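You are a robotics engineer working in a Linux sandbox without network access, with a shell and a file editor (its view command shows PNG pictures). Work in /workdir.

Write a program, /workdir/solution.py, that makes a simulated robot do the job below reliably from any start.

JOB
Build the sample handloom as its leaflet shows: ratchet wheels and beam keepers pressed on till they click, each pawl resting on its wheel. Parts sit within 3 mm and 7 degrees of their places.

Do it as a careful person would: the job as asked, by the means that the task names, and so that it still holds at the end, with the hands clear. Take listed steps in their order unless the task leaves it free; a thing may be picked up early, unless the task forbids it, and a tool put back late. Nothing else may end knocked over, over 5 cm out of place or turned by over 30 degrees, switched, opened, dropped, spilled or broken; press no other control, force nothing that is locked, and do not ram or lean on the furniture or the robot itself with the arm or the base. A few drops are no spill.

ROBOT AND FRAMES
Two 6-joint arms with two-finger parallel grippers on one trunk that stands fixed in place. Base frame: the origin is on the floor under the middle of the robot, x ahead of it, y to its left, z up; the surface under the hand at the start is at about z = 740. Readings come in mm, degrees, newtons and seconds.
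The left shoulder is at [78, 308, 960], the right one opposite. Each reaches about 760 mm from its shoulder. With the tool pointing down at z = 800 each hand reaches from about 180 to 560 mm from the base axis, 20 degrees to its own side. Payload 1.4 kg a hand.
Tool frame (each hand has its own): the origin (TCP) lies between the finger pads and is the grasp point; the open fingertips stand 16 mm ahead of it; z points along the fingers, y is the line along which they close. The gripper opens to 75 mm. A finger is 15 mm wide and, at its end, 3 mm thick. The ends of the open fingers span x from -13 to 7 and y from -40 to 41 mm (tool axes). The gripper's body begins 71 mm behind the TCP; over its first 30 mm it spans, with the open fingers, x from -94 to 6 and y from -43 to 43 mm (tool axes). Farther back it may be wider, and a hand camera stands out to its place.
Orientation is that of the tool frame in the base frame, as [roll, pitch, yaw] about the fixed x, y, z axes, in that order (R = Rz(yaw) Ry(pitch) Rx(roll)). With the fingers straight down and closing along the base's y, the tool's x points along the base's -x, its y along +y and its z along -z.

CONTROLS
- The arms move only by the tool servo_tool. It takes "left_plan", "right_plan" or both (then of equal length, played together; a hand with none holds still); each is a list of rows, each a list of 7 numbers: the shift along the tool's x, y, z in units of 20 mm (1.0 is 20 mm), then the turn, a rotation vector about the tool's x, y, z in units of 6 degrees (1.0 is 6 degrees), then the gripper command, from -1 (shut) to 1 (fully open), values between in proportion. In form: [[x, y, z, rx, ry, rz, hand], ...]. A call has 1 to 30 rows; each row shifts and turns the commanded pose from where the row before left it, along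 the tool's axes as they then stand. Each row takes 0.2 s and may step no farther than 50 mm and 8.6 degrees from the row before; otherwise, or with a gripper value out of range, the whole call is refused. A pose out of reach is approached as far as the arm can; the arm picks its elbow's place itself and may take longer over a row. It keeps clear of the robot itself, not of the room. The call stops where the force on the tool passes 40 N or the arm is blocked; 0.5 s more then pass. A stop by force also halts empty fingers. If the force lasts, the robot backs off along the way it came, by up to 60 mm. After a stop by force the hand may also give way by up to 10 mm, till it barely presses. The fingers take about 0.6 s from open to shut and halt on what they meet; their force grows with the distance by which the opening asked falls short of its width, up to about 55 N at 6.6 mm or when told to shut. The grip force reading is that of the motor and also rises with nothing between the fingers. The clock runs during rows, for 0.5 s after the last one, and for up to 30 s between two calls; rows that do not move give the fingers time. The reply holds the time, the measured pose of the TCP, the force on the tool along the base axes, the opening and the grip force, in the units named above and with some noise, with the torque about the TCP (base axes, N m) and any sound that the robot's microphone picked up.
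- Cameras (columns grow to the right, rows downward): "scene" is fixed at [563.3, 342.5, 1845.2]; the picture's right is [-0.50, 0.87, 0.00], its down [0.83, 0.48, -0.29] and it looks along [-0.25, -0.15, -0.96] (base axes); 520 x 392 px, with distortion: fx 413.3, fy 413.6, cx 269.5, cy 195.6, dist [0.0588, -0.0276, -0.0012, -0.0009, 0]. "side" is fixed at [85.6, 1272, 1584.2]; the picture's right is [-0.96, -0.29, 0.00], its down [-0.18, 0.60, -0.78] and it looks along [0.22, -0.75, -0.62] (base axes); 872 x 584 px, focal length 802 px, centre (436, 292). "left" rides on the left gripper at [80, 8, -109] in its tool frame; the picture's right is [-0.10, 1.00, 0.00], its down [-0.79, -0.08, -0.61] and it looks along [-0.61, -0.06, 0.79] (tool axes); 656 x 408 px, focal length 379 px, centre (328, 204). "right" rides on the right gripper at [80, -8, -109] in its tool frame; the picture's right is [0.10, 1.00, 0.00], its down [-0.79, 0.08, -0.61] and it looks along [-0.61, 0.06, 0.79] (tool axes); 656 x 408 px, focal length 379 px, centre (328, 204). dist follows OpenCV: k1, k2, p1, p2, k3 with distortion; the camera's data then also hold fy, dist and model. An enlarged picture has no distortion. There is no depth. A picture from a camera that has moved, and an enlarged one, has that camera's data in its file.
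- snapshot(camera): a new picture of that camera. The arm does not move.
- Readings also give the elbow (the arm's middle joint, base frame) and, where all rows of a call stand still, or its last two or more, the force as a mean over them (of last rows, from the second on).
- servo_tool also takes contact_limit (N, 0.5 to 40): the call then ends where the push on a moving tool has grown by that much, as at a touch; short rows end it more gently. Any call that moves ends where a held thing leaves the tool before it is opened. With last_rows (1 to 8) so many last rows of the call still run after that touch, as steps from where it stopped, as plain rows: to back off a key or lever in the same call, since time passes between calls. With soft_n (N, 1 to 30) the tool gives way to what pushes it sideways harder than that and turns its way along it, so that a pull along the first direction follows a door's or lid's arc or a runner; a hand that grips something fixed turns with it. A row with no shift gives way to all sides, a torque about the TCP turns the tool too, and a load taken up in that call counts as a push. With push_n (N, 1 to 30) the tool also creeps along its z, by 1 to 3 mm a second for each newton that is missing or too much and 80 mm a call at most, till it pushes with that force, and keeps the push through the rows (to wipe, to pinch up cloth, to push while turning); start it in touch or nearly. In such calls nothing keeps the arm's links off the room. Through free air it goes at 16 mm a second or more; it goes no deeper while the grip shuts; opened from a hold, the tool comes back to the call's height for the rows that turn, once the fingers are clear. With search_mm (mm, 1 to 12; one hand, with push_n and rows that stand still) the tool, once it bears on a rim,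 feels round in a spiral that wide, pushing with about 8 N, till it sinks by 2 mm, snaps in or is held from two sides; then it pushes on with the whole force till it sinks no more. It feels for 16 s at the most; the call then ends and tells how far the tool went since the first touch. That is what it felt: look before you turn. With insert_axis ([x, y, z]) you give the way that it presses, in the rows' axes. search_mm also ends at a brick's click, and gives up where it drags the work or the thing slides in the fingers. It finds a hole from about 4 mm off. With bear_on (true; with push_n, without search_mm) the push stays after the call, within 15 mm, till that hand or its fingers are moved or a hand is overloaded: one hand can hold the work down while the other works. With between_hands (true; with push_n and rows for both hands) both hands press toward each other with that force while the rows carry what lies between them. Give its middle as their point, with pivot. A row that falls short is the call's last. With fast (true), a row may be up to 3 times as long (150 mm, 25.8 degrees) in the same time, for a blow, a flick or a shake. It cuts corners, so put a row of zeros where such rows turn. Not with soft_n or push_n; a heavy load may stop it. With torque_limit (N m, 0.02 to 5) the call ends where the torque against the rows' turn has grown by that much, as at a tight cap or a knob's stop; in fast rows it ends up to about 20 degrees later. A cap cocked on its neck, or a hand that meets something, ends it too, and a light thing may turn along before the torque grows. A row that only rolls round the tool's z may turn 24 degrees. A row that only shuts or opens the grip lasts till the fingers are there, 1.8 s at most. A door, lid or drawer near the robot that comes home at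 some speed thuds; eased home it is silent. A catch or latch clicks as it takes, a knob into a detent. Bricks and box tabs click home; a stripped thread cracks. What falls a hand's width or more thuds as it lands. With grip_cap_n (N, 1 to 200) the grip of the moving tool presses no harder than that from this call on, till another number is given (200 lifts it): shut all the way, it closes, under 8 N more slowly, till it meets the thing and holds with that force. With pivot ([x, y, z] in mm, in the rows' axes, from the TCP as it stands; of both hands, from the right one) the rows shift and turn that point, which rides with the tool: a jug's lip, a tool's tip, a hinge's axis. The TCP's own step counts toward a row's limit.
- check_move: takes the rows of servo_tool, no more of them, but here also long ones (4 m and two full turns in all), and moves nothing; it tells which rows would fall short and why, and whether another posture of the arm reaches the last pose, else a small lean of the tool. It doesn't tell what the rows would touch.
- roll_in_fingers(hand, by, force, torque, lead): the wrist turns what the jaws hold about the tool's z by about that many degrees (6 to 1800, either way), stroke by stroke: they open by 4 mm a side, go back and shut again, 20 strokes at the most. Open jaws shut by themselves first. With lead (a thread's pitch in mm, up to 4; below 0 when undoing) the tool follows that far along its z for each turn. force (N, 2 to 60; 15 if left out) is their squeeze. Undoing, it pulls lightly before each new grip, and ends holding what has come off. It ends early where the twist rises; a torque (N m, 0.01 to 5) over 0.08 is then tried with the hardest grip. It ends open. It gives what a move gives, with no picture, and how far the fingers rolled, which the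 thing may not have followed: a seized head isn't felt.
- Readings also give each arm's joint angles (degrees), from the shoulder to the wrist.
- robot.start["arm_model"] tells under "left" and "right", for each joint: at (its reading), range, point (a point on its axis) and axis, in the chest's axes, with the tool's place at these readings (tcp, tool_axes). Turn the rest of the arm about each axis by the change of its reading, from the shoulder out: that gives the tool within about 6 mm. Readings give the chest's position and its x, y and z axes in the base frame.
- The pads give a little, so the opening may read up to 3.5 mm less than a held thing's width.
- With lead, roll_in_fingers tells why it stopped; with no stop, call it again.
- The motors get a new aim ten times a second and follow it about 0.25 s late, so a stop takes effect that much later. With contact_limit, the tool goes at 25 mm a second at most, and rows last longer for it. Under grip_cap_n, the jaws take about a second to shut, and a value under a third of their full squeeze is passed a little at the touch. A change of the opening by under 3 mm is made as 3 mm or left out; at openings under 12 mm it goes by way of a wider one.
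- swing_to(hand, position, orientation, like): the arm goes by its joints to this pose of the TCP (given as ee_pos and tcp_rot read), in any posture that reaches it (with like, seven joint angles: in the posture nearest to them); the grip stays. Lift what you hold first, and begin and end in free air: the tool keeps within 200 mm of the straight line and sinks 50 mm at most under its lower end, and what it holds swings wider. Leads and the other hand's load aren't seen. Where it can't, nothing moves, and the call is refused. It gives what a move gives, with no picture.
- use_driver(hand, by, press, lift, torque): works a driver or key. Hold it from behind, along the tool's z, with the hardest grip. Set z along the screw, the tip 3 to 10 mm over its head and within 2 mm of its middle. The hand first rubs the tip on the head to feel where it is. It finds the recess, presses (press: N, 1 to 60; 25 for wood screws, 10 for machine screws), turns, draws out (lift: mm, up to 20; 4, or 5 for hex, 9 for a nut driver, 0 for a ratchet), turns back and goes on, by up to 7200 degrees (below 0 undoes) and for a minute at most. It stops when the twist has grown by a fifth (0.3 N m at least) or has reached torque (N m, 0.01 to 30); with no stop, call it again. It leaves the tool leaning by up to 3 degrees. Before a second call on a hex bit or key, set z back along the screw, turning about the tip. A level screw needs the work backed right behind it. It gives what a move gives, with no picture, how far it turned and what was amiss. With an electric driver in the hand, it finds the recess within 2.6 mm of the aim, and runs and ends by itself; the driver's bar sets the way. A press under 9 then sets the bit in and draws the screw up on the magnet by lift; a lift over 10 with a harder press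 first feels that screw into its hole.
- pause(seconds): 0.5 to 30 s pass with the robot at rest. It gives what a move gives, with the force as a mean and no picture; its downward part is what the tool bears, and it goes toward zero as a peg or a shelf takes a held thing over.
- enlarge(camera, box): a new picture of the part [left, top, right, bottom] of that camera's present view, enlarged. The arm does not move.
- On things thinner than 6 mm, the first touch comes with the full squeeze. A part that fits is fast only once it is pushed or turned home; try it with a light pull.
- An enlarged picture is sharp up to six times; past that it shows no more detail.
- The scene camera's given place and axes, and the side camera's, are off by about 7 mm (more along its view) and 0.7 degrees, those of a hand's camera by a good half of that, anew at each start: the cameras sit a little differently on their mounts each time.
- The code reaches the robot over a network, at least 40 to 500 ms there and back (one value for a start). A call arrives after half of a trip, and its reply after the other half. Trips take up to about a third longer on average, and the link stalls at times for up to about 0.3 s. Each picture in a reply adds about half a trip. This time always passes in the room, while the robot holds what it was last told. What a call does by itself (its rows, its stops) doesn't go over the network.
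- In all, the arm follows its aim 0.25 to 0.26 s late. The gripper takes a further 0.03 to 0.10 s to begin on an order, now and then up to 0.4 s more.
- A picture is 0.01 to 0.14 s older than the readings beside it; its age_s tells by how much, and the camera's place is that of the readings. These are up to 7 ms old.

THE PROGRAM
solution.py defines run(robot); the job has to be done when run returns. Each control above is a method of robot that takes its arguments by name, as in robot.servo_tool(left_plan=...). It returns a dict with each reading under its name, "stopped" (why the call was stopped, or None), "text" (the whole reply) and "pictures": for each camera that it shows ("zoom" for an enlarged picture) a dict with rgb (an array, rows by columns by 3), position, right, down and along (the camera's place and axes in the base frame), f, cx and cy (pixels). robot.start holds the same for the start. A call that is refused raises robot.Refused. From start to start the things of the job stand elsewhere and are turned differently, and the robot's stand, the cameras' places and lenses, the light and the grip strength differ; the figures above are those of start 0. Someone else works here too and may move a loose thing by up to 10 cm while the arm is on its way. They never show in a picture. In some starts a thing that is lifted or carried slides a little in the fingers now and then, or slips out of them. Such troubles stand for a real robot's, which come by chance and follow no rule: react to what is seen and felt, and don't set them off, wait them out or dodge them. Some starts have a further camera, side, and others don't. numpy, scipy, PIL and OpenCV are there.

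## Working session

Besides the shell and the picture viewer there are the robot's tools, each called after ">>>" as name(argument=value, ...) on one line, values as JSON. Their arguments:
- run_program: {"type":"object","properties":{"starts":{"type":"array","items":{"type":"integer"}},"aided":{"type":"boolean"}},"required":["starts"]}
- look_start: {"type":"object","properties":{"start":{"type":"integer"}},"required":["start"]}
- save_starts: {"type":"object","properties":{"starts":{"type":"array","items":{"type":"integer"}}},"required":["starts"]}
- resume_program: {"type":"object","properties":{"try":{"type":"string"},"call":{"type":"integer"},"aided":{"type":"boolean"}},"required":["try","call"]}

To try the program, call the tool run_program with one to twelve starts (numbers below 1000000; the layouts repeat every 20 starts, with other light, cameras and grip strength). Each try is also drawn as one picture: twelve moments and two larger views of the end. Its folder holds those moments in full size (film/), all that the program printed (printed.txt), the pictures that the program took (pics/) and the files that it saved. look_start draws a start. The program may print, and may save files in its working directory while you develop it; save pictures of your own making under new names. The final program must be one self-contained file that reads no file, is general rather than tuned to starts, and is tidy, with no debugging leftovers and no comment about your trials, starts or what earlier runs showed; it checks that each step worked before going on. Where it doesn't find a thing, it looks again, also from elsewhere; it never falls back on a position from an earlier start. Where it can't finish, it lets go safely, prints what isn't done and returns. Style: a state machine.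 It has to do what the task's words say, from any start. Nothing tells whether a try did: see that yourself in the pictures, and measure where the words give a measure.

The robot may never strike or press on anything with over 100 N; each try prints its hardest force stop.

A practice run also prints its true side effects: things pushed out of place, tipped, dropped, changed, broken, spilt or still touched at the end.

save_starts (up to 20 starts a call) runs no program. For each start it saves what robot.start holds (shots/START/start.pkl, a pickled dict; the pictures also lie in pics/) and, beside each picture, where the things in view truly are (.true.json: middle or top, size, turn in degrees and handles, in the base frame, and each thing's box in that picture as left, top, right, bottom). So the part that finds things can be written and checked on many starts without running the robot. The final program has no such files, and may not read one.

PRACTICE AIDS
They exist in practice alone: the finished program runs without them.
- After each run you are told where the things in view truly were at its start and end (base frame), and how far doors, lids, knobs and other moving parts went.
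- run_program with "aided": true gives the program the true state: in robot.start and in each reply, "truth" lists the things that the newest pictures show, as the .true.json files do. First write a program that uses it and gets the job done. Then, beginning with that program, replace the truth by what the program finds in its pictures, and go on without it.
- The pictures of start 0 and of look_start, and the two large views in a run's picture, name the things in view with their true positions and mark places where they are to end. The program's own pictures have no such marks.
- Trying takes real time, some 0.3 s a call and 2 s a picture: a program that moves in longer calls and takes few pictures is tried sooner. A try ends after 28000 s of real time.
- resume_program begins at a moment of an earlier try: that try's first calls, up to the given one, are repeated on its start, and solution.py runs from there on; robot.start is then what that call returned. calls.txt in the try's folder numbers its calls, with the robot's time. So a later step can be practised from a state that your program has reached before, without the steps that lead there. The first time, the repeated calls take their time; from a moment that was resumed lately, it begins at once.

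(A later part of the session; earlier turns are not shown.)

```bash
cd /workdir && cat src/0_head.py src/a_geom.py src/b_models.py
```

```text
import functools
import itertools
import math

import cv2
import numpy as np
from scipy.optimize import least_squares
from scipy.spatial import ConvexHull
from scipy.spatial.transform import Rotation

# ---------------------------------------------------------------- geometry

X, Y, Z = np.eye(3)


def unit(v):
    v = np.asarray(v, float)
    return v / np.linalg.norm(v, axis=-1, keepdims=True)


def rot(vector):
    """Rotation matrix of a rotation vector in radians."""
    return cv2.Rodrigues(np.asarray(vector, float))[0]


def turn(axis, degrees):
    return rot(np.asarray(axis, float) * math.radians(degrees))


def turns(axis, degrees):
    """Rotation matrices about one axis, for many angles."""
    K, a = np.cross(np.eye(3), axis), np.radians(degrees)[..., None, None]
    return np.eye(3) + np.sin(a) * K + (1 - np.cos(a)) * (K @ K)


def rotvec(R):
    return Rotation.from_matrix(R[..., :3, :3]).as_rotvec()


def angle(R):
    return math.degrees(math.acos(min(1.0, max(-1.0, (R[0, 0] + R[1, 1] + R[2, 2] - 1) / 2))))


def pose(p=(0, 0, 0), R=None):
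    T = np.eye(4)
    T[:3, 3] = p
    if R is not None:
        T[:3, :3] = R
    return T


def flat(x, y, z, yaw=0.0):
    return pose((x, y, z), turn(Z, yaw))


def spun(axis, degrees):
    return pose(R=turn(axis, degrees))


def inv(T):
    return pose(-T[:3, :3].T @ T[:3, 3], T[:3, :3].T)


def apply(T, points):
    """Points as carried by a pose, or by each of a stack of poses."""
    moved = np.asarray(points, float) @ np.swapaxes(T[..., :3, :3], -1, -2)
    return moved + (T[:3, 3] if T.ndim == 2 else T[:, None, :3, 3])


def shifted(T, by):
    moved = T.copy()
    moved[..., :3, 3] += by
    return moved


def twist(step, pivot):
    """The motion that turns by step[3:] about pivot and shifts by step[:3]."""
    R = rot(step[3:])
    return pose(pivot - R @ pivot + step[:3], R)


def untwist(T, pivot):
    return np.r_[apply(T, pivot) - pivot, rotvec(T)]


def between(A, B, share):
    return pose(A[:3, 3] + share * (B[:3, 3] - A[:3, 3]),
                rot(share * rotvec(B[:3, :3] @ A[:3, :3].T)) @ A[:3, :3])


def apart(A, B):
    """Distance in mm and angle in degrees between two poses."""
    return float(np.linalg.norm(A[:3, 3] - B[:3, 3])), angle(A[:3, :3].T @ B[:3, :3])


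def line(A, B, step, degrees=3.0):
    """Poses on the straight way from A to B, without A."""
    distance, turned = apart(A, B)
    count = max(1, math.ceil(distance / step), math.ceil(turned / degrees))
    return np.array([between(A, B, (k + 1) / count) for k in range(count)])


def heading(T):
    return math.degrees(math.atan2(T[1, 0], T[0, 0]))


class Solid:
    """A convex piece: its planes (inside where n.p <= d), corners and edges, and whether these show."""

    def __init__(self, corners, colour, seen=True):
        hull = ConvexHull(corners)
        _, first = np.unique(hull.equations.round(4) + 0.0, axis=0, return_index=True)
        self.normals, self.offsets = hull.equations[first, :3], -hull.equations[first, 3]
        self.corners, self.colour, self.seen, self.round = hull.points[hull.vertices], colour, seen, None
        on = np.abs(self.corners @ self.normals.T - self.offsets) < 1e-2
        self.lines = [(self.corners[i], self.corners[j]) for i in range(len(on)) for j in range(i)
                      if (on[i] & on[j]).sum() > 1]


def box(xs, ys, zs, colour, seen=True):
    return Solid([(x, y, z) for x in xs for y in ys for z in zs], colour, seen)


def ring(centre, axis, radius, count):
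    """Points on a circle, and their tangents."""
    u, v = np.roll(axis, 1), np.roll(axis, 2)
    a = np.arange(count)[:, None] * 2 * math.pi / count
    return centre + radius * (np.cos(a) * u + np.sin(a) * v), np.cos(a) * v - np.sin(a) * u


def rod(centre, axis, span, radius, colour):
    ends = [np.asarray(centre, float) + axis * s for s in span]
    solid = Solid(np.vstack([ring(e, axis, radius, 12)[0] for e in ends]), colour, seen=False)
    solid.round = (ends, axis, radius)
    return solid


def along(a, b, spacing):
    """Points on a line, and their tangents."""
    count = max(1, int(round(np.linalg.norm(b - a) / spacing)))
    return a + (b - a) * (np.arange(count)[:, None] + 0.5) / count, np.tile(unit(b - a), (count, 1))


class Shape:
    """A union of convex solids, with points along the edges that a camera can see.

    holes and lines add edges, fringe is the doubtful zone round it in a picture, and berth the room
    that anything else must leave it."""

    def __init__(self, solids, holes=(), lines=(), spacing=2.0, fringe=-0.3, berth=0.0):
        self.solids, self.spacing, self.fringe, self.berth = solids, spacing, fringe, berth
        self.normals = np.vstack([s.normals for s in solids])
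        self.offsets = np.concatenate([s.offsets for s in solids])
        self.starts = np.cumsum([0] + [len(s.offsets) for s in solids[:-1]])
        self.corners = np.vstack([s.corners for s in solids])
        self.low, self.high = self.corners.min(0), self.corners.max(0)
        self.middle, self.reach = (self.low + self.high) / 2, np.linalg.norm(self.high - self.low) / 2
        rims = [(e, s.round[1], s.round[2]) for s in solids if s.round for e in s.round[0]]
        marks = [along(a, b, spacing) for s in solids if s.seen for a, b in s.lines]
        marks += [ring(c, axis, r, max(16, int(6.3 * r / spacing))) for c, axis, r in rims]
        points, tangents = (np.vstack([m[k] for m in marks] + [np.zeros((0, 3))]) for k in (0, 1))
        keep = self.creased(points, tangents)
        marks = [(points[keep], tangents[keep])] + [ring(np.array(c, float), axis, r, 24) for c, axis, r in holes]
        marks += [along(np.array(a), np.array(b), spacing) for a, b in lines]
        self.points, self.tangents = (np.vstack([m[k] for m in marks]) for k in (0, 1))

    def probes(self):
        """Points on its corners and edges, to feel for collisions with."""
        spread = []
        for solid in self.solids:
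            spacing = max(np.linalg.norm(np.ptp(solid.corners, axis=0)) / 9, 4.5)
            spread += [solid.corners] + [along(a, b, spacing)[0] for a, b in solid.lines
                                         if np.linalg.norm(b - a) > 1.4 * spacing]
        points = np.vstack(spread)
        points = points[np.unique(points // 1.5, axis=0, return_index=True)[1]]
        return points[self.depth(points) > -0.2]

    def depth(self, points):
        """About how far each point lies outside the shape; below zero inside."""
        return np.maximum.reduceat(points @ self.normals.T - self.offsets, self.starts, axis=1).min(1)

    def creased(self, points, tangents):
        """Tells the true edges from seams between solids that lie flush."""
        u = unit(np.cross(tangents, [0.31, 0.53, 0.79]))
        v = np.cross(tangents, u)
        inside = sum(self.depth(points + 0.3 * (math.cos(a) * u + math.sin(a) * v)) < 0
                     for a in np.arange(16) * math.pi / 8 + 0.01)
        return (np.abs(inside - 8) > 1) & (inside < 15)

    def outline(self, eye):
        """Edge points and tangents as seen from eye, with the flanks of round solids."""
        marks = [(self.points, self.tangents)]
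        for (a, b), axis, radius in (s.round for s in self.solids if s.round):
            out = eye - a - axis * ((eye - a) @ axis)
            far = np.linalg.norm(out)
            if far > 1.5 * radius:
                for side in (-1, 1):
                    off = radius / far * (out * radius / far
                                          + side * np.cross(axis, out) * math.sqrt(1 - (radius / far) ** 2))
                    marks.append(along(a + off, b + off, self.spacing))
        return np.vstack([m[0] for m in marks]), np.vstack([m[1] for m in marks])

    def hit(self, eye, rays, grow=0.0):
        """Where along each ray the shape is first met (inf if never), and on which solid."""
        slope = (rays @ self.normals.T).astype(np.float32)
        slope[np.abs(slope) < 1e-7] = 1e-7
        at = (self.offsets + grow - self.normals @ eye).astype(np.float32) / slope
        enter = np.maximum.reduceat(np.where(slope < 0, at, -np.inf), self.starts, axis=1)
        leave = np.minimum.reduceat(np.where(slope > 0, at, np.inf), self.starts, axis=1)
        enter = np.where((enter < leave) & (leave > 0), enter, np.inf)
        return enter.min(1), enter.argmin(1)


# ---------------------------------------------------------------- the kit

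TABLE = 740.0
ANY, WOOD, TAN, SIDE, BROWN, GREY, RED, YELLOW, WHITE, BLUE, CRIMSON, METAL = range(12)


def tint(green, blue, slant, long, narrow):
    """A colour as an ellipse in the plane of log(G/R) and log(B/R)."""
    way = unit([slant, 1.0])
    return [green, blue, way[0] / long, way[1] / long, way[1] / narrow, -way[0] / narrow]


PALETTE = np.array([
    [0] * 6, tint(-0.38, -0.88, 0.42, 0.42, 0.10), tint(-0.29, -0.70, 0.42, 0.38, 0.10),
    tint(-0.54, -1.25, 0.28, 0.70, 0.15), tint(-0.24, -0.38, 0.45, 0.36, 0.13),
    tint(-0.04, -0.08, 0.45, 0.30, 0.12), tint(-0.92, -1.35, 0.55, 0.50, 0.18),
    tint(-0.28, -2.10, 0.03, 0.90, 0.20), tint(-0.09, -0.22, 0.50, 0.28, 0.10),
    tint(0.35, 0.85, 0.55, 0.45, 0.14), tint(-1.30, -1.45, 0.70, 0.55, 0.22), [0] * 6])
SHADES = {WHITE: 1, GREY: -1, BROWN: -1}

ORIGIN = (0, 0, 0)


def mirrored(make):
    return [make(s) for s in (-1, 1)]


def base_shape():
    """The origin is the middle of the top; x runs along the grooves."""
    deep = (-14, 0)
    solids = [box((-160, 160), (-105, 105), (-22, -14), WOOD), box((-160, 160), (-53.5, 53.5), deep, WOOD)]
    for s in (-1, 1):
        solids += [box((-160, 160), (s * 91.5, s * 105), deep, WOOD), box((-160, 160), (s * 74.5, s * 78.5), deep, WOOD)]
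        solids += mirrored(lambda t: box((t * 145.5, t * 160), (s * 78.5, s * 91.5), deep, WOOD))
        solids += mirrored(lambda t: box((t * 12.5, t * 160), (s * 53.5, s * 74.5), deep, WOOD))
    return Shape(solids)


def comb(xs, half, lows, highs, colour):
    return [box(xs[i:i + 2], (-half, half), zs, colour) for i, zs in enumerate(zip(lows, highs))]


def side_shape(pinned):
    xs = [-145, -133.6, -122.4, -91.6, -78.4, -60, -46.5, -23.5, 60, 78.4, 91.6, 122.4, 133.6, 145]
    tops = [80, 62, 80, 48.6, 80, 105, 97, 105, 80, 48.6, 80, 62, 80]
    pins = mirrored(lambda s: rod((s * 42, 0, 88), Y, (-26, -6), 3.9, METAL)) if pinned else []
    return Shape(comb(xs, 6, [0] * 13, tops, SIDE) + pins)


def beam_shape(yarn):
    """x runs from the steel stub to the knob."""
    core = [((-110, -94.8), 4, METAL), ((-94.8, 92.6), 6, WOOD), ((-77.5, 77.5), 15, WOOD), ((92.6, 107.6), 16.9, WOOD)]
    return Shape([rod(ORIGIN, X, *piece) for piece in core + yarn])


def prism(outline, zs, colour):
    return Solid([(x, y, z) for x, y in outline for z in zs], colour)


def wheel_shape():
    def corners(k, radius, half):
        return [(radius * math.cos(a), radius * math.sin(a)) for a in np.radians([22.5 * k - half, 22.5 * k + half])]
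    teeth = [prism(corners(k, 20, 8) + corners(k, 22, 3.2), (-7, 7), GREY) for k in range(16)]
    core = prism([c for k in range(16) for c in corners(k, 20, 8)], (-7, 7), GREY)
    return Shape([core] + teeth, holes=mirrored(lambda s: ((0, 0, 7 * s), Z, 4.6)), spacing=1.5)


def pawl_shape():
    """The origin is the middle of the hole; x runs to the tip."""
    shank = prism([(4, 7.5), (4, -7.5), (52, 4.8), (52, -4.8), (54.7, 0)], (-5, 5), RED)
    return Shape([rod(ORIGIN, Z, (-5, 5), 9, RED), shank], holes=mirrored(lambda s: ((0, 0, 5 * s), Z, 4.3)), spacing=1.5)


def tray_solids(ys):
    rim = (5.5, 15.5)
    return ([box((-160, 160), ys, (0, 5.5), TAN), box((-160, 160), (ys[0], ys[0] + 5), rim, TAN),
             box((-160, 160), (ys[1] - 5, ys[1]), rim, TAN)]
            + mirrored(lambda s: box((s * 155, s * 160), (ys[0] + 5, ys[1] - 5), rim, TAN)))


def frame_tray_shape():
    solids = tray_solids((-250.5, 35.5))
    for s in (-1, 1):
        solids += [box((s * 37, s * 53), ys, (5.5, 23), TAN)
                   for ys in ((-197, -191.5), (-180.5, -149.5), (-138.5, -107.5), (-96.5, -50.5), (-37.5, -6.5), (6.5, 20))]
        solids += [box((s * 105.5, s * 139), (-229, -191), (5.5, 27), TAN)]
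    return Shape(solids, spacing=3)


def fittings_tray_shape():
    solids = tray_solids((-128, 148)) + [box((-125, 125), (-111.3, -85), (5.5, 26.5), TAN)]
    for ys in ((28, 41.5), (54.5, 105.5), (118.5, 131)):
        solids += mirrored(lambda s: box((s * 81, s * 89), ys, (5.5, 37.5), TAN))
    return Shape(solids, spacing=3)


SHAPES = {
    'table': Shape([box((-200, 1200), (-900, 1200), (-30, 0), ANY, seen=False)]),
    'leaflet': Shape([Solid([(x, y, z) for x, z in ((0, 0), (150, 258), (190, 0)) for y in (-210, 210)], WHITE)],
                     spacing=6, berth=12),
    'base': base_shape(),
    'frame tray': frame_tray_shape(),
    'fittings tray': fittings_tray_shape(),
    'plain side': side_shape(False),
    'pinned side': side_shape(True),
    'rail': Shape(comb([-103, -92, -78, 78, 92, 103], 5, [0, 18, 0, 18, 0], [44] * 5, WOOD)),
    'post': Shape([box((-12, 12), (-10, 10), (0, 34.5), WOOD), box((-12, 12), (-10, 2), (34.5, 110), WOOD)]
                  + mirrored(lambda s: box((s * 5.6, s * 12), (2, 10), (34.5, 110), WOOD))),
    'heddle': Shape([box((-61.5, 61.5), (-5, 5), zs, BROWN) for zs in ((0, 12.5), (77.3, 90))]
                    + mirrored(lambda s: box((s * 52, s * 61.5), (-5, 5), (12.5, 77.3), BROWN))
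                    + [box((-55, 55), (-1, 1), (5, 85), METAL, seen=False)]),
    'cloth beam': beam_shape([((-60, 60), 17, WHITE)]),
    'warp beam': beam_shape([((24 * k - 60, 24 * k - 36), 20, (BLUE, CRIMSON)[k % 2]) for k in range(5)]),
    'shuttle': Shape([box((-100, 100), (-10.8, 10.8), (-5, 5), WOOD),
                      Solid([(s * x, t * y, u * z) for x, y, z in ((53.5, 10.8, 6.5), (50.5, 13.5, 6.5), (50.5, 10.8, 9.5))
                             for s in (-1, 1) for t in (-1, 1) for u in (-1, 1)], YELLOW)]),
    'wheel': wheel_shape(),
    'pawl': pawl_shape(),
    'keeper': Shape([box((-15, 15), (-7.5, 7.5), (0, 12), BROWN), box((-6, 6), (-6, 6), (-17, 0), BROWN)], spacing=1.0),
}

# The heights at which parts can rest on the things that hold them.
FLOORS = {'base': 0.0, 'frame tray': 5.5, 'fittings tray': 5.5}

# Where the parts are packed, in the frame of their tray.
PACKING = {
    'frame tray': [('plain side', flat(0, 0, 9)), ('pinned side', flat(0, -44, 9)), ('rail', flat(0, -102, 9)),
                   ('rail', flat(0, -144, 9)), ('heddle', flat(0, -186, 9)),
                   ('post', flat(-122, -210, 9, 90)), ('post', flat(122, -210, 9, 90))],
    'fittings tray': [('cloth beam', flat(0, 112, 32)), ('warp beam', flat(0, 48, 32)), ('shuttle', flat(0, 0, 15.5))]
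    + [('wheel', flat(x, -50, 13)) for x in (-115, -45)] + [('pawl', flat(x, -50, 11)) for x in (8, 86)]
    + [('keeper', flat(x, -98, 27)) for x in (-105, -35, 35, 105)],
}
```

```bash
cd /workdir && cat src/h_build.py
```

```text
# ---------------------------------------------------------------- putting a part in

class Insertion:
    """Leads the part in an arm's hand to its seat. Places are told as two ways across, and the way left to go.

    The arm is too soft to hit a narrow guide at once. So the part lands leaning and a little aside, with its low
    edge over the opening, and is pushed across under a light press till that edge meets the guide's wall."""

    LIGHT, FIRM, HOVER = 3.0, 9.0, 8.0

    def __init__(self, world, arm, fitting, seat):
        self.world, self.arm, self.fitting, self.seat = world, arm, fitting, seat
        self.signs, self.across, self.left, self.slant = np.ones(2), np.zeros(2), 0.0, 1.0

    @property
    def frame(self):
        base, way = self.world.base.T, self.fitting.way
        return pose(apply(base @ self.seat, self.fitting.nose), base[:3, :3] @ np.column_stack([X, np.cross(X, way), -way]))

    def tool(self, across, left, slant=0.0):
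        """The tool's pose for the part at a place, leaning by a share of its slant."""
        u, v = np.radians(self.fitting.slant * self.signs * slant)
        part = self.frame @ pose((*across, left), rot((-v, u, 0))) @ inv(self.frame) @ self.world.base.T @ self.seat
        return part @ inv(self.arm.grip)

    def where(self, tool=None):
        part = (self.arm.tool if tool is None else tool) @ self.arm.grip
        return apply(inv(self.frame) @ part, self.fitting.nose)

    def lead(self, across, left):
        self.across, self.left = np.array(across), left
        self.arm.slide(self.tool(across, left, self.slant), step=2.5)

    def choose_lean(self):
        """Takes the way of leaning that leaves the most room."""
        fitting, arm, mover, options = self.fitting, self.arm, self.world.mover(self.arm), []
        for signs in itertools.product((-1, 1), (-1,) if fitting.short else (-1, 1)):
            self.signs = np.array(signs)
            qs = arm.joints(np.array([self.tool(-fitting.aside * self.signs * share, fitting.entry + 5, 1) for share in (0, 1)]))
            if np.isfinite(strain(qs)).all():
                options.append(((strain(qs) + cramped(mover.room(qs, 8.0) + 3)).sum(), signs))
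        if not options:
            raise Setback('there is no room to lean the part')
        self.signs = np.array(min(options)[1])

    def hover(self):
        """Brings the part before its guide as the camera sees it."""
        self.across, self.left, self.slant = -self.fitting.aside * self.signs, self.fitting.entry + self.HOVER, 1.0
        self.arm.settle(self.tool(self.across, self.left + 3, 1), 2.0)
        self.world.look(self.arm)
        self.arm.settle(self.tool(self.across, self.left, 1), 1.5)

    def land(self, off):
        """Lowers the part on to the rim, steering it on the way. Tells whether it got that far."""
        fitting = self.fitting
        spot, low = off - fitting.aside * self.signs, fitting.rim - self.LIGHT
        while self.left > low:
            at = self.where()
            if at[2] - self.left > 6:
                return False
            step = 3 if self.left > fitting.entry - 4 else 5
            self.lead(self.across + 0.6 * (spot - at[:2]), max(self.left - step, low))
        return self.where()[2] < fitting.rim + 4

    def sweep(self, beyond):
        """Pushes the part across till it is beyond its middle by so much, or sinks."""
        start = self.where()[2]
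        self.left = start - self.LIGHT
        for _ in range(9):
            at = self.where()
            lacking = (beyond - at[:2] * self.signs) * (self.fitting.aside > 0)
            more = (lacking > 0) & ((self.across - at[:2]) * self.signs < np.minimum(8 + 8 * lacking, 24))
            if at[2] < start - 2.5 or not more.any():
                return
            self.lead(self.across + 3.5 * more * self.signs, min(self.left, at[2] - self.LIGHT))

    def sink(self):
        """Presses the part on till it stalls, and sets it upright once it is caught. Tells whether it is home."""
        while True:
            at = self.where()
            if at[2] - self.left > self.FIRM or at[2] < self.fitting.short - 3:
                return at[2] < self.fitting.short + 2.5
            caught = at[2] < self.fitting.caught
            self.slant = self.slant * (0.3 if caught else 1)
            step = np.clip(self.left / 2, 4, 15) if caught else 4
            self.lead(at[:2] + (0.3 if caught else 0.7) * (self.across - at[:2]), self.left - step)

    def go_home(self):
        self.choose_lean()
        rng = np.random.default_rng(0)
        for attempt in range(12):
            if attempt % 3 == 0:
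                self.hover()
            if self.land(rng.normal(size=2) * min(0.15 * attempt, 0.8)):
                for beyond in (0.3, 0.8, 1.6, 2.6):
                    self.sweep(beyond)
                    if self.sink():
                        return
            self.slant = 1.0
            self.lead(self.where()[:2], self.where()[2])
            self.lead(-self.fitting.aside * self.signs, self.fitting.entry + self.HOVER)
        raise Setback(f'the {self.arm.load.name} does not go in')

    def ease(self):
        """Takes the strain off the arm, so that it does not spring when the fingers open."""
        at, self.slant = self.where(), 0.0
        self.lead(at[:2], at[2] - 2)


# ---------------------------------------------------------------- the job

class Builder:
    """The state machine: each state does one thing, checks it, and returns the next state."""

    def __init__(self, robot):
        self.world = World(robot)
        self.steps = leaflet_steps()
        self.place, self.legs, self.giving, self.insertion = None, [], None, None

    def run(self, state):
        while state:
            state = state()

    @property
    def part(self):
        return self.place.part

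    def rise(self):
        for arm in self.world.arms:
            self.world.travel(arm, np.r_[arm.q[0], arm.parked[1:5], arm.q[5]])
            self.world.park(arm)
        return self.survey

    def survey(self):
        self.world.survey()
        return self.calibrate

    def calibrate(self):
        for arm in self.world.arms:
            self.world.calibrate(arm)
            self.world.park(arm)
        return self.lay_out

    def lay_out(self):
        base = self.world.base
        if base.T[:2, 1] @ (1, 0.6) < 0:
            base.T = base.T @ spun(Z, 180)
        return self.choose

    def choose(self):
        self.place = next((p for step in self.steps for p in step if not p.done), None)
        if not self.place:
            return None
        self.place.part = next(t for t in self.world.named(self.place.kind) if t not in self.world.built)
        return self.plan

    def plan(self):
        world = self.world
        held = next((leg for leg in self.legs if leg.arm.load), None)
        if held:
            held.tool = inv(held.arm.grip)
        _, self.legs = Planner(world.arms, world.things, self.part, self.place, world.base.T).plan(held)
        if not self.legs:
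            raise Setback(f'no way to bring the {self.part.name} to its place')
        if not held:
            return self.spot
        return {Leg.PLACE: self.carry, Leg.PASS: self.offer, Leg.PUT_DOWN: self.put_down}[self.legs[0].ending]

    def spot(self):
        """Brings the open hand before the part and looks where exactly that is."""
        world, leg, part = self.world, self.legs[0], self.part
        arm, offered = leg.arm, world.other(leg.arm).load
        if not offered:
            world.park(world.other(arm))
        before = leg.tool @ pose(-Planner.BACK * Z)
        arm.jaws(OPEN if world.mover(arm, OPEN).room([arm.joints(part.T @ before)])[0] > 5 else leg.opening)
        world.reach(arm, part.T @ before)
        for _ in range(3):
            middle = apply(part.T, part.shape.middle)
            play = Freedom([part], middle, 0.8, 1.5) if offered else Freedom([part], middle, (2.5, 2.5, 0.7), (1, 1, 3))
            fit = world.look(arm, [part], [play], 24)
            if fit.support[part] < 0.35:
                raise Setback(f'the {part.name} is not where it was')
            if apart(arm.tool, part.T @ before)[0] < 4:
                return self.grasp
            arm.settle(part.T @ before, 2.0)
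        raise Setback(f'the hand does not get to the {part.name}')

    def grasp(self):
        world, leg, part = self.world, self.legs[0], self.part
        arm, goal = leg.arm, part.T @ leg.tool
        arm.jaws(leg.opening)
        arm.settle(goal @ pose(-18 * Z), 1.5)
        arm.settle(goal)
        arm.jaws(0)
        if not -5 < arm.opening - leg.width < 2.5:
            raise Setback(f'the fingers missed the {part.name}')
        giver = world.other(arm)
        arm.take(part, inv(leg.tool))
        if giver.load:
            giver.let_go(self.giving.opening)
        else:
            arm.slide(shifted(arm.aimed, Planner.LIFT * Z), step=8.0)
        arm.carry()
        return self.weigh

    def weigh(self):
        """Looks how the part sits in the fingers."""
        self.world.look(self.legs[0].arm, starts=24)
        return self.plan

    def offer(self):
        leg = self.legs[0]
        self.world.reach(leg.arm, leg.end @ leg.tool)
        self.world.look(leg.arm)
        self.giving = self.legs.pop(0)
        return self.spot

    def put_down(self):
        world, leg, part = self.world, self.legs[0], self.part
        arm = leg.arm
        world.park(world.other(arm))
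        world.reach(arm, shifted(leg.end, Planner.LIFT * Z) @ leg.tool)
        world.look(arm)
        arm.settle(shifted(leg.end, 8 * Z) @ inv(arm.grip))
        arm.slide(shifted(arm.aimed, -14 * Z), step=3.0)
        arm.slide(shifted(arm.tool, -2 * Z), step=5.0)
        arm.let_go(leg.opening)
        part.holder = min(world.holders, key=lambda t: t.shape.depth(apply(inv(t.T), [part.T[:3, 3]]))[0])
        return self.plan

    def carry(self):
        world, leg = self.world, self.legs[0]
        self.insertion = Insertion(world, leg.arm, self.place.fitting, inv(world.base.T) @ leg.end)
        world.park(world.other(leg.arm))
        world.reach(leg.arm, self.insertion.tool((0, 0), self.place.fitting.entry + Planner.STAND_OFF))
        world.look(leg.arm, starts=24)
        return self.insert

    def insert(self):
        self.insertion.go_home()
        return self.release

    def release(self):
        leg = self.legs.pop(0)
        self.insertion.ease()
        leg.arm.let_go(leg.opening)
        self.part.T, self.part.holder = self.world.base.T @ self.insertion.seat, self.world.base
        return self.check

    def check(self):
        world, part, arm = self.world, self.part, self.insertion.arm
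        fit = world.look(arm, [part], [Freedom([part], part.T[:3, 3], 1.5, 2)], 24)
        distance, turned = apart(part.T, world.base.T @ self.insertion.seat)
        log('   placed', distance, turned)
        if fit.support[part] < 0.35 or distance > 3 or turned > 6:
            raise Setback(f'the {part.name} is not in its place')
        part.T = world.base.T @ self.insertion.seat
        world.built.append(part)
        self.place.done = True
        return self.choose


def run(robot):
    builder = Builder(robot)
    builder.run(builder.rise)
```

```bash
cd /workdir && cat src/d_arm.py src/e_plan.py
```

```text
# ---------------------------------------------------------------- the arms

OPEN = 75.0
TIP = np.array([0, 0, 16.0])
WRIST = np.array([-44, 0, -166.3])
DOWN = np.diag([-1.0, 1, -1])
UPPER_ARM, FOREARM, WRIST_DROP = np.array([0, 0, 264.0]), np.array([-60, 0, 245.0]), np.array([0, 0, 74.0])
LOWEST, HIGHEST = np.array([-120, -85, 22, -87, -85, -116]), np.array([120, 115, 170, 87, 85, 116])


def finger_shape(s):
    """In the tool's axes, with the pad on the plane y = 0."""
    def cut(back, thick):
        return [(x, s * y, 15.8 - back) for x in (6.1, -5.5 - 0.84 * back) for y in (0.04 * back - 0.4, thick)]
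    cuts = [cut(0, 2.3), cut(28, 7.0), cut(52, 17.1), cut(72, 25.6)]
    lines = [(cuts[0][0], cuts[0][1]), (cuts[0][1], cuts[1][1]), (cuts[1][1], cuts[2][1]), (cut(8, 0)[2], cuts[2][2])]
    solids = [Solid(a + b, GREY, seen=False) for a, b in ((cuts[0], cuts[1]), (cuts[1], cuts[3]))]
    return Shape(solids + [box((-94, 6), (0, s * 26), (-71, -54), GREY, seen=False)],
                 lines=lines, spacing=1.5, fringe=1.0)


def robot_shape(solids, berth=8.0):
    return Shape(solids, fringe=4.0, berth=berth, spacing=6)


FINGERS = mirrored(finger_shape)
PALM = robot_shape([box((-94, 6), (-43, 43), (-86, -60), ANY)], berth=3.0)
HAND = robot_shape([rod((-44, 0, 0), Z, (-200, -86), 30, ANY), box((-100, -70), (-22, 22), (-125, -86), ANY),
                    box((-14, 75), (-12, 12), (-131, -116), ANY), box((70, 106), (-22, 22), (-140, -103), ANY)], berth=6.0)
LINKS = [robot_shape([rod(ORIGIN, Z, (0, 295), 36, ANY)]),
         robot_shape([rod((-45, 0, 0), Z, (-30, 275), 44, ANY)]),
         robot_shape([box((-35, 35), (-40, 40), (-45, 32), ANY), rod((0, 0, -74), X, (20, 100), 34, ANY)])]
TRUNK = Shape([box((-70, 160), (-440, 440), (810, 860), ANY)], spacing=8, berth=5.0)
SHOULDERS = robot_shape([rod((-15, 0, 0), Z, (860, 1500), 30, ANY)]
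                        + mirrored(lambda s: rod((65, s * 300, 0), Z, (860, 1000), 55, ANY)))


def frames(q):
    """For rows of joint angles: the poses of upper arm, forearm, wrist and tool, from the arm's foot."""
    T = np.tile(np.eye(4), (4, len(q), 1, 1))
    swing = turns(Z, q[:, 0])
    R = [swing @ turns(Y, pitch) for pitch in (q[:, 1], q[:, 1:3].sum(1), q[:, 1:4].sum(1) - 180)]
    T[:, :, :3, :3] = R + [R[2] @ turns(X, q[:, 4]) @ turns(Z, q[:, 5]) @ DOWN]
    T[0, :, :3, 3] = swing @ (20 * X)
    for k, reach in enumerate((R[0] @ UPPER_ARM, R[1] @ FOREARM, -R[2] @ WRIST_DROP - T[3, :, :3, :3] @ WRIST)):
        T[k + 1, :, :3, 3] = T[k, :, :3, 3] + reach
    return T


def angles(T):
    """Joint angles for a stack of tool poses given from the arm's foot; nan where out of reach."""
    wrist = T[:, :3, 3] + T[:, :3, :3] @ WRIST
    swing = np.degrees(np.arctan2(wrist[:, 1], wrist[:, 0]))
    R = turns(Z, -swing) @ T[:, :3, :3] @ DOWN
    pitch, roll, spin = np.arctan2(R[:, 0, 2], R[:, 2, 2]), np.arcsin(-R[:, 1, 2].clip(-1, 1)), np.arctan2(*R[:, 1, :2].T)
    out = np.hypot(wrist[:, 0], wrist[:, 1]) - 20 + WRIST_DROP[2] * np.sin(pitch)
    up = wrist[:, 2] + WRIST_DROP[2] * np.cos(pitch)
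    a, b = UPPER_ARM[2], np.linalg.norm(FOREARM)
    cosine = (out ** 2 + up ** 2 - a * a - b * b) / (2 * a * b)
    bend = np.arccos(np.where(np.abs(cosine) < 1, cosine, np.nan))
    shoulder = np.arctan2(out, up) - np.arctan2(b * np.sin(bend), a + b * np.cos(bend))
    elbow = bend + math.atan2(-FOREARM[0], FOREARM[2])
    return np.column_stack([swing, np.degrees([shoulder, elbow, pitch + math.pi - shoulder - elbow, roll, spin]).T])


def strain(q):
    """Grows as joints near their stops; inf beyond them."""
    room = np.nan_to_num(np.minimum(q - LOWEST, HIGHEST - q), nan=-1)
    return np.where(room.min(-1) > 0, (np.maximum(1 - room / 22, 0) ** 2).sum(-1) * 4, np.inf)


def hand_pieces(tools, opening):
    """The two fingers, the palm and the rest of a hand, each with its poses for a stack of tool poses."""
    half = tools[:, :3, 1] * np.reshape(opening, (-1, 1)) / 2
    return [(FINGERS[0], shifted(tools, -half)), (FINGERS[1], shifted(tools, half)), (PALM, tools), (HAND, tools)]


def camera_pose(picture):
    u, _, vt = np.linalg.svd(np.array([picture['right'], picture['down'], picture['along']]).T)
    return pose(picture['position'], u @ vt)


class Arm:
    """One arm. All poses are true ones: the readings are put right by what its camera has seen."""

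    # Sigmas of the joints' offsets in degrees, and of the foot's shift in mm and its lean in degrees.
    DOUBT = np.array([1.5, 1.5, 1.5, 3, 3, 3, 10, 10, 6, 0.4, 0.4])

    def __init__(self, robot, name):
        self.robot, self.name, self.side = robot, name, 1 if name == 'left' else -1
        self.nominal, self.parked = pose((60, self.side * 300, 960)), np.array([self.side * 95.0, -15, 105, 60, 0, 0])
        self.errors, self.spread = np.zeros(11), np.diag(self.DOUBT ** 2)
        self.sightings, self.local = [], np.eye(4)
        self.load, self.grip, self.flush, self.asked = None, None, None, OPEN
        self.read(robot.start)
        self.aim = self.q
        self.mount = inv(self.tool) @ camera_pose(robot.start['pictures'][name])

    def read(self, reply):
        self.reply = reply
        R = Rotation.from_euler('xyz', reply[self.name + '_tcp_rot'], degrees=True).as_matrix()
        self.q = angles((inv(self.nominal) @ pose(reply[self.name + '_ee_pos'], R))[None])[0]
        self.opening = reply[self.name + '_opening']
        self.force = np.array(reply[self.name + '_contact_force'])
        self.carry()

    def carry(self):
        if self.load:
            self.load.T = self.tool @ self.grip

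    def foot(self, errors):
        return self.nominal @ pose(errors[6:9], rot(np.radians([errors[9], errors[10], 0])))

    def links(self, q):
        return self.local @ self.foot(self.errors) @ frames(np.atleast_2d(q) + self.errors[:6])

    def joints(self, T):
        """The readings at which the tool stands at a pose, or at each of a stack of poses."""
        q = angles((inv(self.local @ self.foot(self.errors)) @ T).reshape(-1, 4, 4)) - self.errors[:6]
        return q.reshape(T.shape[:-2] + (6,))

    @property
    def tool(self):
        return self.links(self.q)[3, 0]

    @property
    def aimed(self):
        return self.links(self.aim)[3, 0]

    def pieces(self, q, opening):
        """The arm's shapes, each with its poses for the rows of q: the hand's first, the upper arm last."""
        links = self.links(q)
        return hand_pieces(links[3], opening) + list(zip(LINKS, links))[::-1]

    def body(self, q=None, opening=None):
        pieces = self.pieces(self.q if q is None else q, self.opening if opening is None else opening)
        return [Thing(self.name + ' arm', shape, T[0]) for shape, T in pieces]

    def camera(self, q, errors):
        return self.foot(errors) @ frames(q[None] + errors[:6])[3, 0] @ self.mount

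    def camera_doubt(self):
        """A root of the covariance of where the camera is, as a twist about the TCP."""
        here, pivot = inv(self.camera(self.q, self.errors)), self.tool[:3, 3]
        J = np.array([untwist(self.camera(self.q, self.errors + 0.1 * e) @ here, pivot) * 10 for e in np.eye(11)]).T
        return np.linalg.cholesky(J @ self.spread @ J.T + np.diag(np.r_[[1.5] * 3, [0.005] * 3] ** 2))

    def learn(self, seen, covariance):
        """Takes in one more true pose of the camera, and solves for the arm's errors anew."""
        noise = covariance + np.diag(np.r_[[0.8] * 3, [0.003] * 3] ** 2)
        self.sightings.append((self.q, seen, self.tool[:3, 3], np.linalg.inv(np.linalg.cholesky(noise))))

        def misses(errors):
            return np.concatenate([weight @ untwist(T @ inv(self.camera(q, errors)), pivot)
                                   for q, T, pivot, weight in self.sightings] + [errors / self.DOUBT])
        best = least_squares(misses, self.errors, loss='soft_l1', f_scale=2.0, max_nfev=20)
        self.errors, self.spread = best.x, np.linalg.inv(best.jac.T @ best.jac)

    def play(self, qs):
        """Runs through rows of joint angles."""
        poses = frames(np.vstack([self.aim, qs]))[3]
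        steps = np.linalg.inv(poses[:-1]) @ poses[1:]
        rows = np.column_stack([steps[:, :3, 3] / 20, np.degrees(rotvec(steps)) / 6,
                                np.full(len(steps), 2 * self.asked / OPEN - 1)])
        for first in range(0, len(rows), 30):
            self.read(self.robot.servo_tool(**{self.name + '_plan': rows[first:first + 30].tolist()}))
            if self.reply['stopped']:
                self.aim = self.q
                raise Setback(f'the {self.name} arm was stopped: {self.reply["stopped"]}')
        self.aim = qs[-1]

    def slide(self, goal, step=12.0):
        """Moves the aim straight to goal; against something that holds it, the tool stays behind and presses."""
        qs = self.joints(line(self.aimed, goal, step))
        if not np.isfinite(qs).all():
            raise Setback('the way is out of reach')
        self.play(qs)

    def settle(self, goal, within=1.0, tries=4):
        """In free air: goes straight to goal, and trims away what the joints' friction leaves."""
        self.slide(goal)
        for _ in range(tries):
            distance, turned = apart(self.tool, goal)
            if distance < within and turned < 0.5 * within:
                break
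            self.aim = self.joints(between(goal, self.tool, 0.7))
            self.slide(goal)

    def jaws(self, opening):
        self.asked = float(np.clip(opening, 0, OPEN))
        self.play(np.tile(self.aim, (3, 1)))

    def take(self, part, grip):
        self.load, self.grip, self.flush, part.holder = part, grip, grip, None

    def let_go(self, opening):
        """Opens the fingers and draws them back."""
        self.load = None
        self.jaws(opening)
        self.slide(self.aimed @ pose(-45 * Z), step=8.0)
# ---------------------------------------------------------------- planning

class Setback(Exception):
    """A step did not work out; the text says how."""


def sunk(shape, points):
    """For each set of points in a shape's frame: how far the nearest lies outside it, if that is near."""
    outside = np.maximum(shape.low - points, points - shape.high).max(-1)
    least = np.maximum(outside.min(1), Obstacles.NEAR)
    i, j = np.nonzero(outside < Obstacles.NEAR)
    if len(i):
        np.minimum.at(least, i, shape.depth(points[i, j]))
    return least


def gaps(shape, other, poses):
    """The room between two shapes, for each pose of the first in the frame of the other."""
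    return np.minimum(sunk(other, apply(poses, shape.probes)), sunk(shape, apply(np.linalg.inv(poses), other.probes)))


class Obstacles:
    """Things that stand still while something moves."""

    NEAR = 32.0

    def __init__(self, things):
        self.shapes = [t.shape for t in things]
        self.into = np.array([inv(t.T) for t in things])
        self.middles = np.array([apply(t.T, t.shape.middle) for t in things])
        self.lows, self.highs, self.reaches, self.berths = (
            np.array([getattr(s, a) for s in self.shapes]) for a in ('low', 'high', 'reach', 'berth'))

    def room(self, pieces, most=16.0):
        """For each row of the pieces' poses: the least room, less the berths, and at most most."""
        room = np.full(len(pieces[0][1]), most)
        for shape, poses in pieces:
            corners = apply(poses, list(itertools.product(*zip(shape.low, shape.high))))
            local = apply(self.into, corners.reshape(-1, 3)).reshape(len(self.shapes), -1, 8, 3)
            theirs = apply(np.linalg.inv(poses), self.middles)
            far = np.maximum(np.maximum(self.lows[:, None] - local.max(2), local.min(2) - self.highs[:, None]).max(-1),
                             (np.maximum(shape.low - theirs, theirs - shape.high).max(-1) - self.reaches).T)
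            berths = self.berths + shape.berth
            for k in np.argsort(far.min(1)):
                rows = np.flatnonzero(far[k] - berths[k] < np.where(room > -3, room, -np.inf))
                if len(rows):
                    room[rows] = np.minimum(room[rows], gaps(shape, self.shapes[k], self.into[k] @ poses[rows]) - berths[k])
        return room


class Mover:
    """An arm with its opening and its load, among obstacles."""

    def __init__(self, arm, things, opening, load=None, grip=None):
        self.arm, self.opening, self.load, self.grip = arm, opening, load, grip
        self.obstacles = Obstacles([t for t in things if t is not load])

    def room(self, qs, most=16.0):
        pieces = self.arm.pieces(qs, self.opening)
        loaded = [(self.load.shape, pieces[2][1] @ self.grip)] if self.load else []
        room = self.obstacles.room(pieces[:-2] + loaded, most)
        return np.minimum(room, self.obstacles.room([(s, T @ pose(90 * Z)) for s, T in pieces[-2:-1]], most))

    def steps(self, a, b, step, degrees):
        """Rows from a to b by the joints, without a."""
        fine = np.linspace(a, b, 9)
        tools = frames(fine)[3]
        way = np.linalg.norm(np.diff(tools[:, :3, 3], axis=0), axis=1).max()
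        turned = max(angle(A.T @ B) for A, B in zip(tools[:-1, :3, :3], tools[1:, :3, :3]))
        return np.linspace(a, b, 1 + max(1, math.ceil(8 * max(way / step, turned / degrees))))[1:]

    def route(self, start, goal):
        """Corners of a free way between two sets of joint angles."""
        ends = self.room([start, goal])

        def free(a, b):
            qs = self.steps(a, b, 18, 5)
            away = np.minimum(*(np.abs(qs - end).max(1) + 2 * room for end, room in zip((start, goal), ends)))
            needed = np.minimum(away / 2 - 1.5, 12)
            return all((self.room(qs[part], 12.5) > needed[part]).all()
                       for part in (slice(len(qs) // 2, None, 5), slice(None)))

        if free(start, goal):
            return [start, goal]
        rng, trees = np.random.default_rng(1), ([[start]], [[goal]])
        for turn_number in range(400):
            grown, other = trees[turn_number % 2], trees[1 - turn_number % 2]
            branch = grown[rng.integers(len(grown)) if turn_number > 12 else 0]
            q = branch[-1] + rng.uniform(0, 0.5) * (other[0][0] - branch[-1]) + rng.normal(size=6) * min(2 + turn_number / 3, 20)
            q = np.clip(q + rng.uniform(0, 1) * np.array([0, -26, -6, 14, 0, 0]), LOWEST, HIGHEST)
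            if self.room([q])[0] > 8 and free(branch[-1], q):
                grown.append(branch + [q])
                nearest = min(other, key=lambda b: np.abs(b[-1] - q).sum())
                if free(q, nearest[-1]):
                    corners = grown[-1] + nearest[::-1]
                    return self.straightened(corners if corners[0] is start else corners[::-1], free)
        raise Setback('no free way for the arm')

    @staticmethod
    def straightened(corners, free):
        kept, at = corners[:1], 0
        while at < len(corners) - 1:
            at = next(k for k in range(len(corners) - 1, at, -1) if k == at + 1 or free(corners[at], corners[k]))
            kept.append(corners[at])
        return kept

    def rows(self, start, goal):
        corners = self.route(start, goal)
        pace = (30, 6) if self.load else (42, 7.5)
        return np.vstack([self.steps(a, b, *pace) for a, b in zip(corners, corners[1:])])
```

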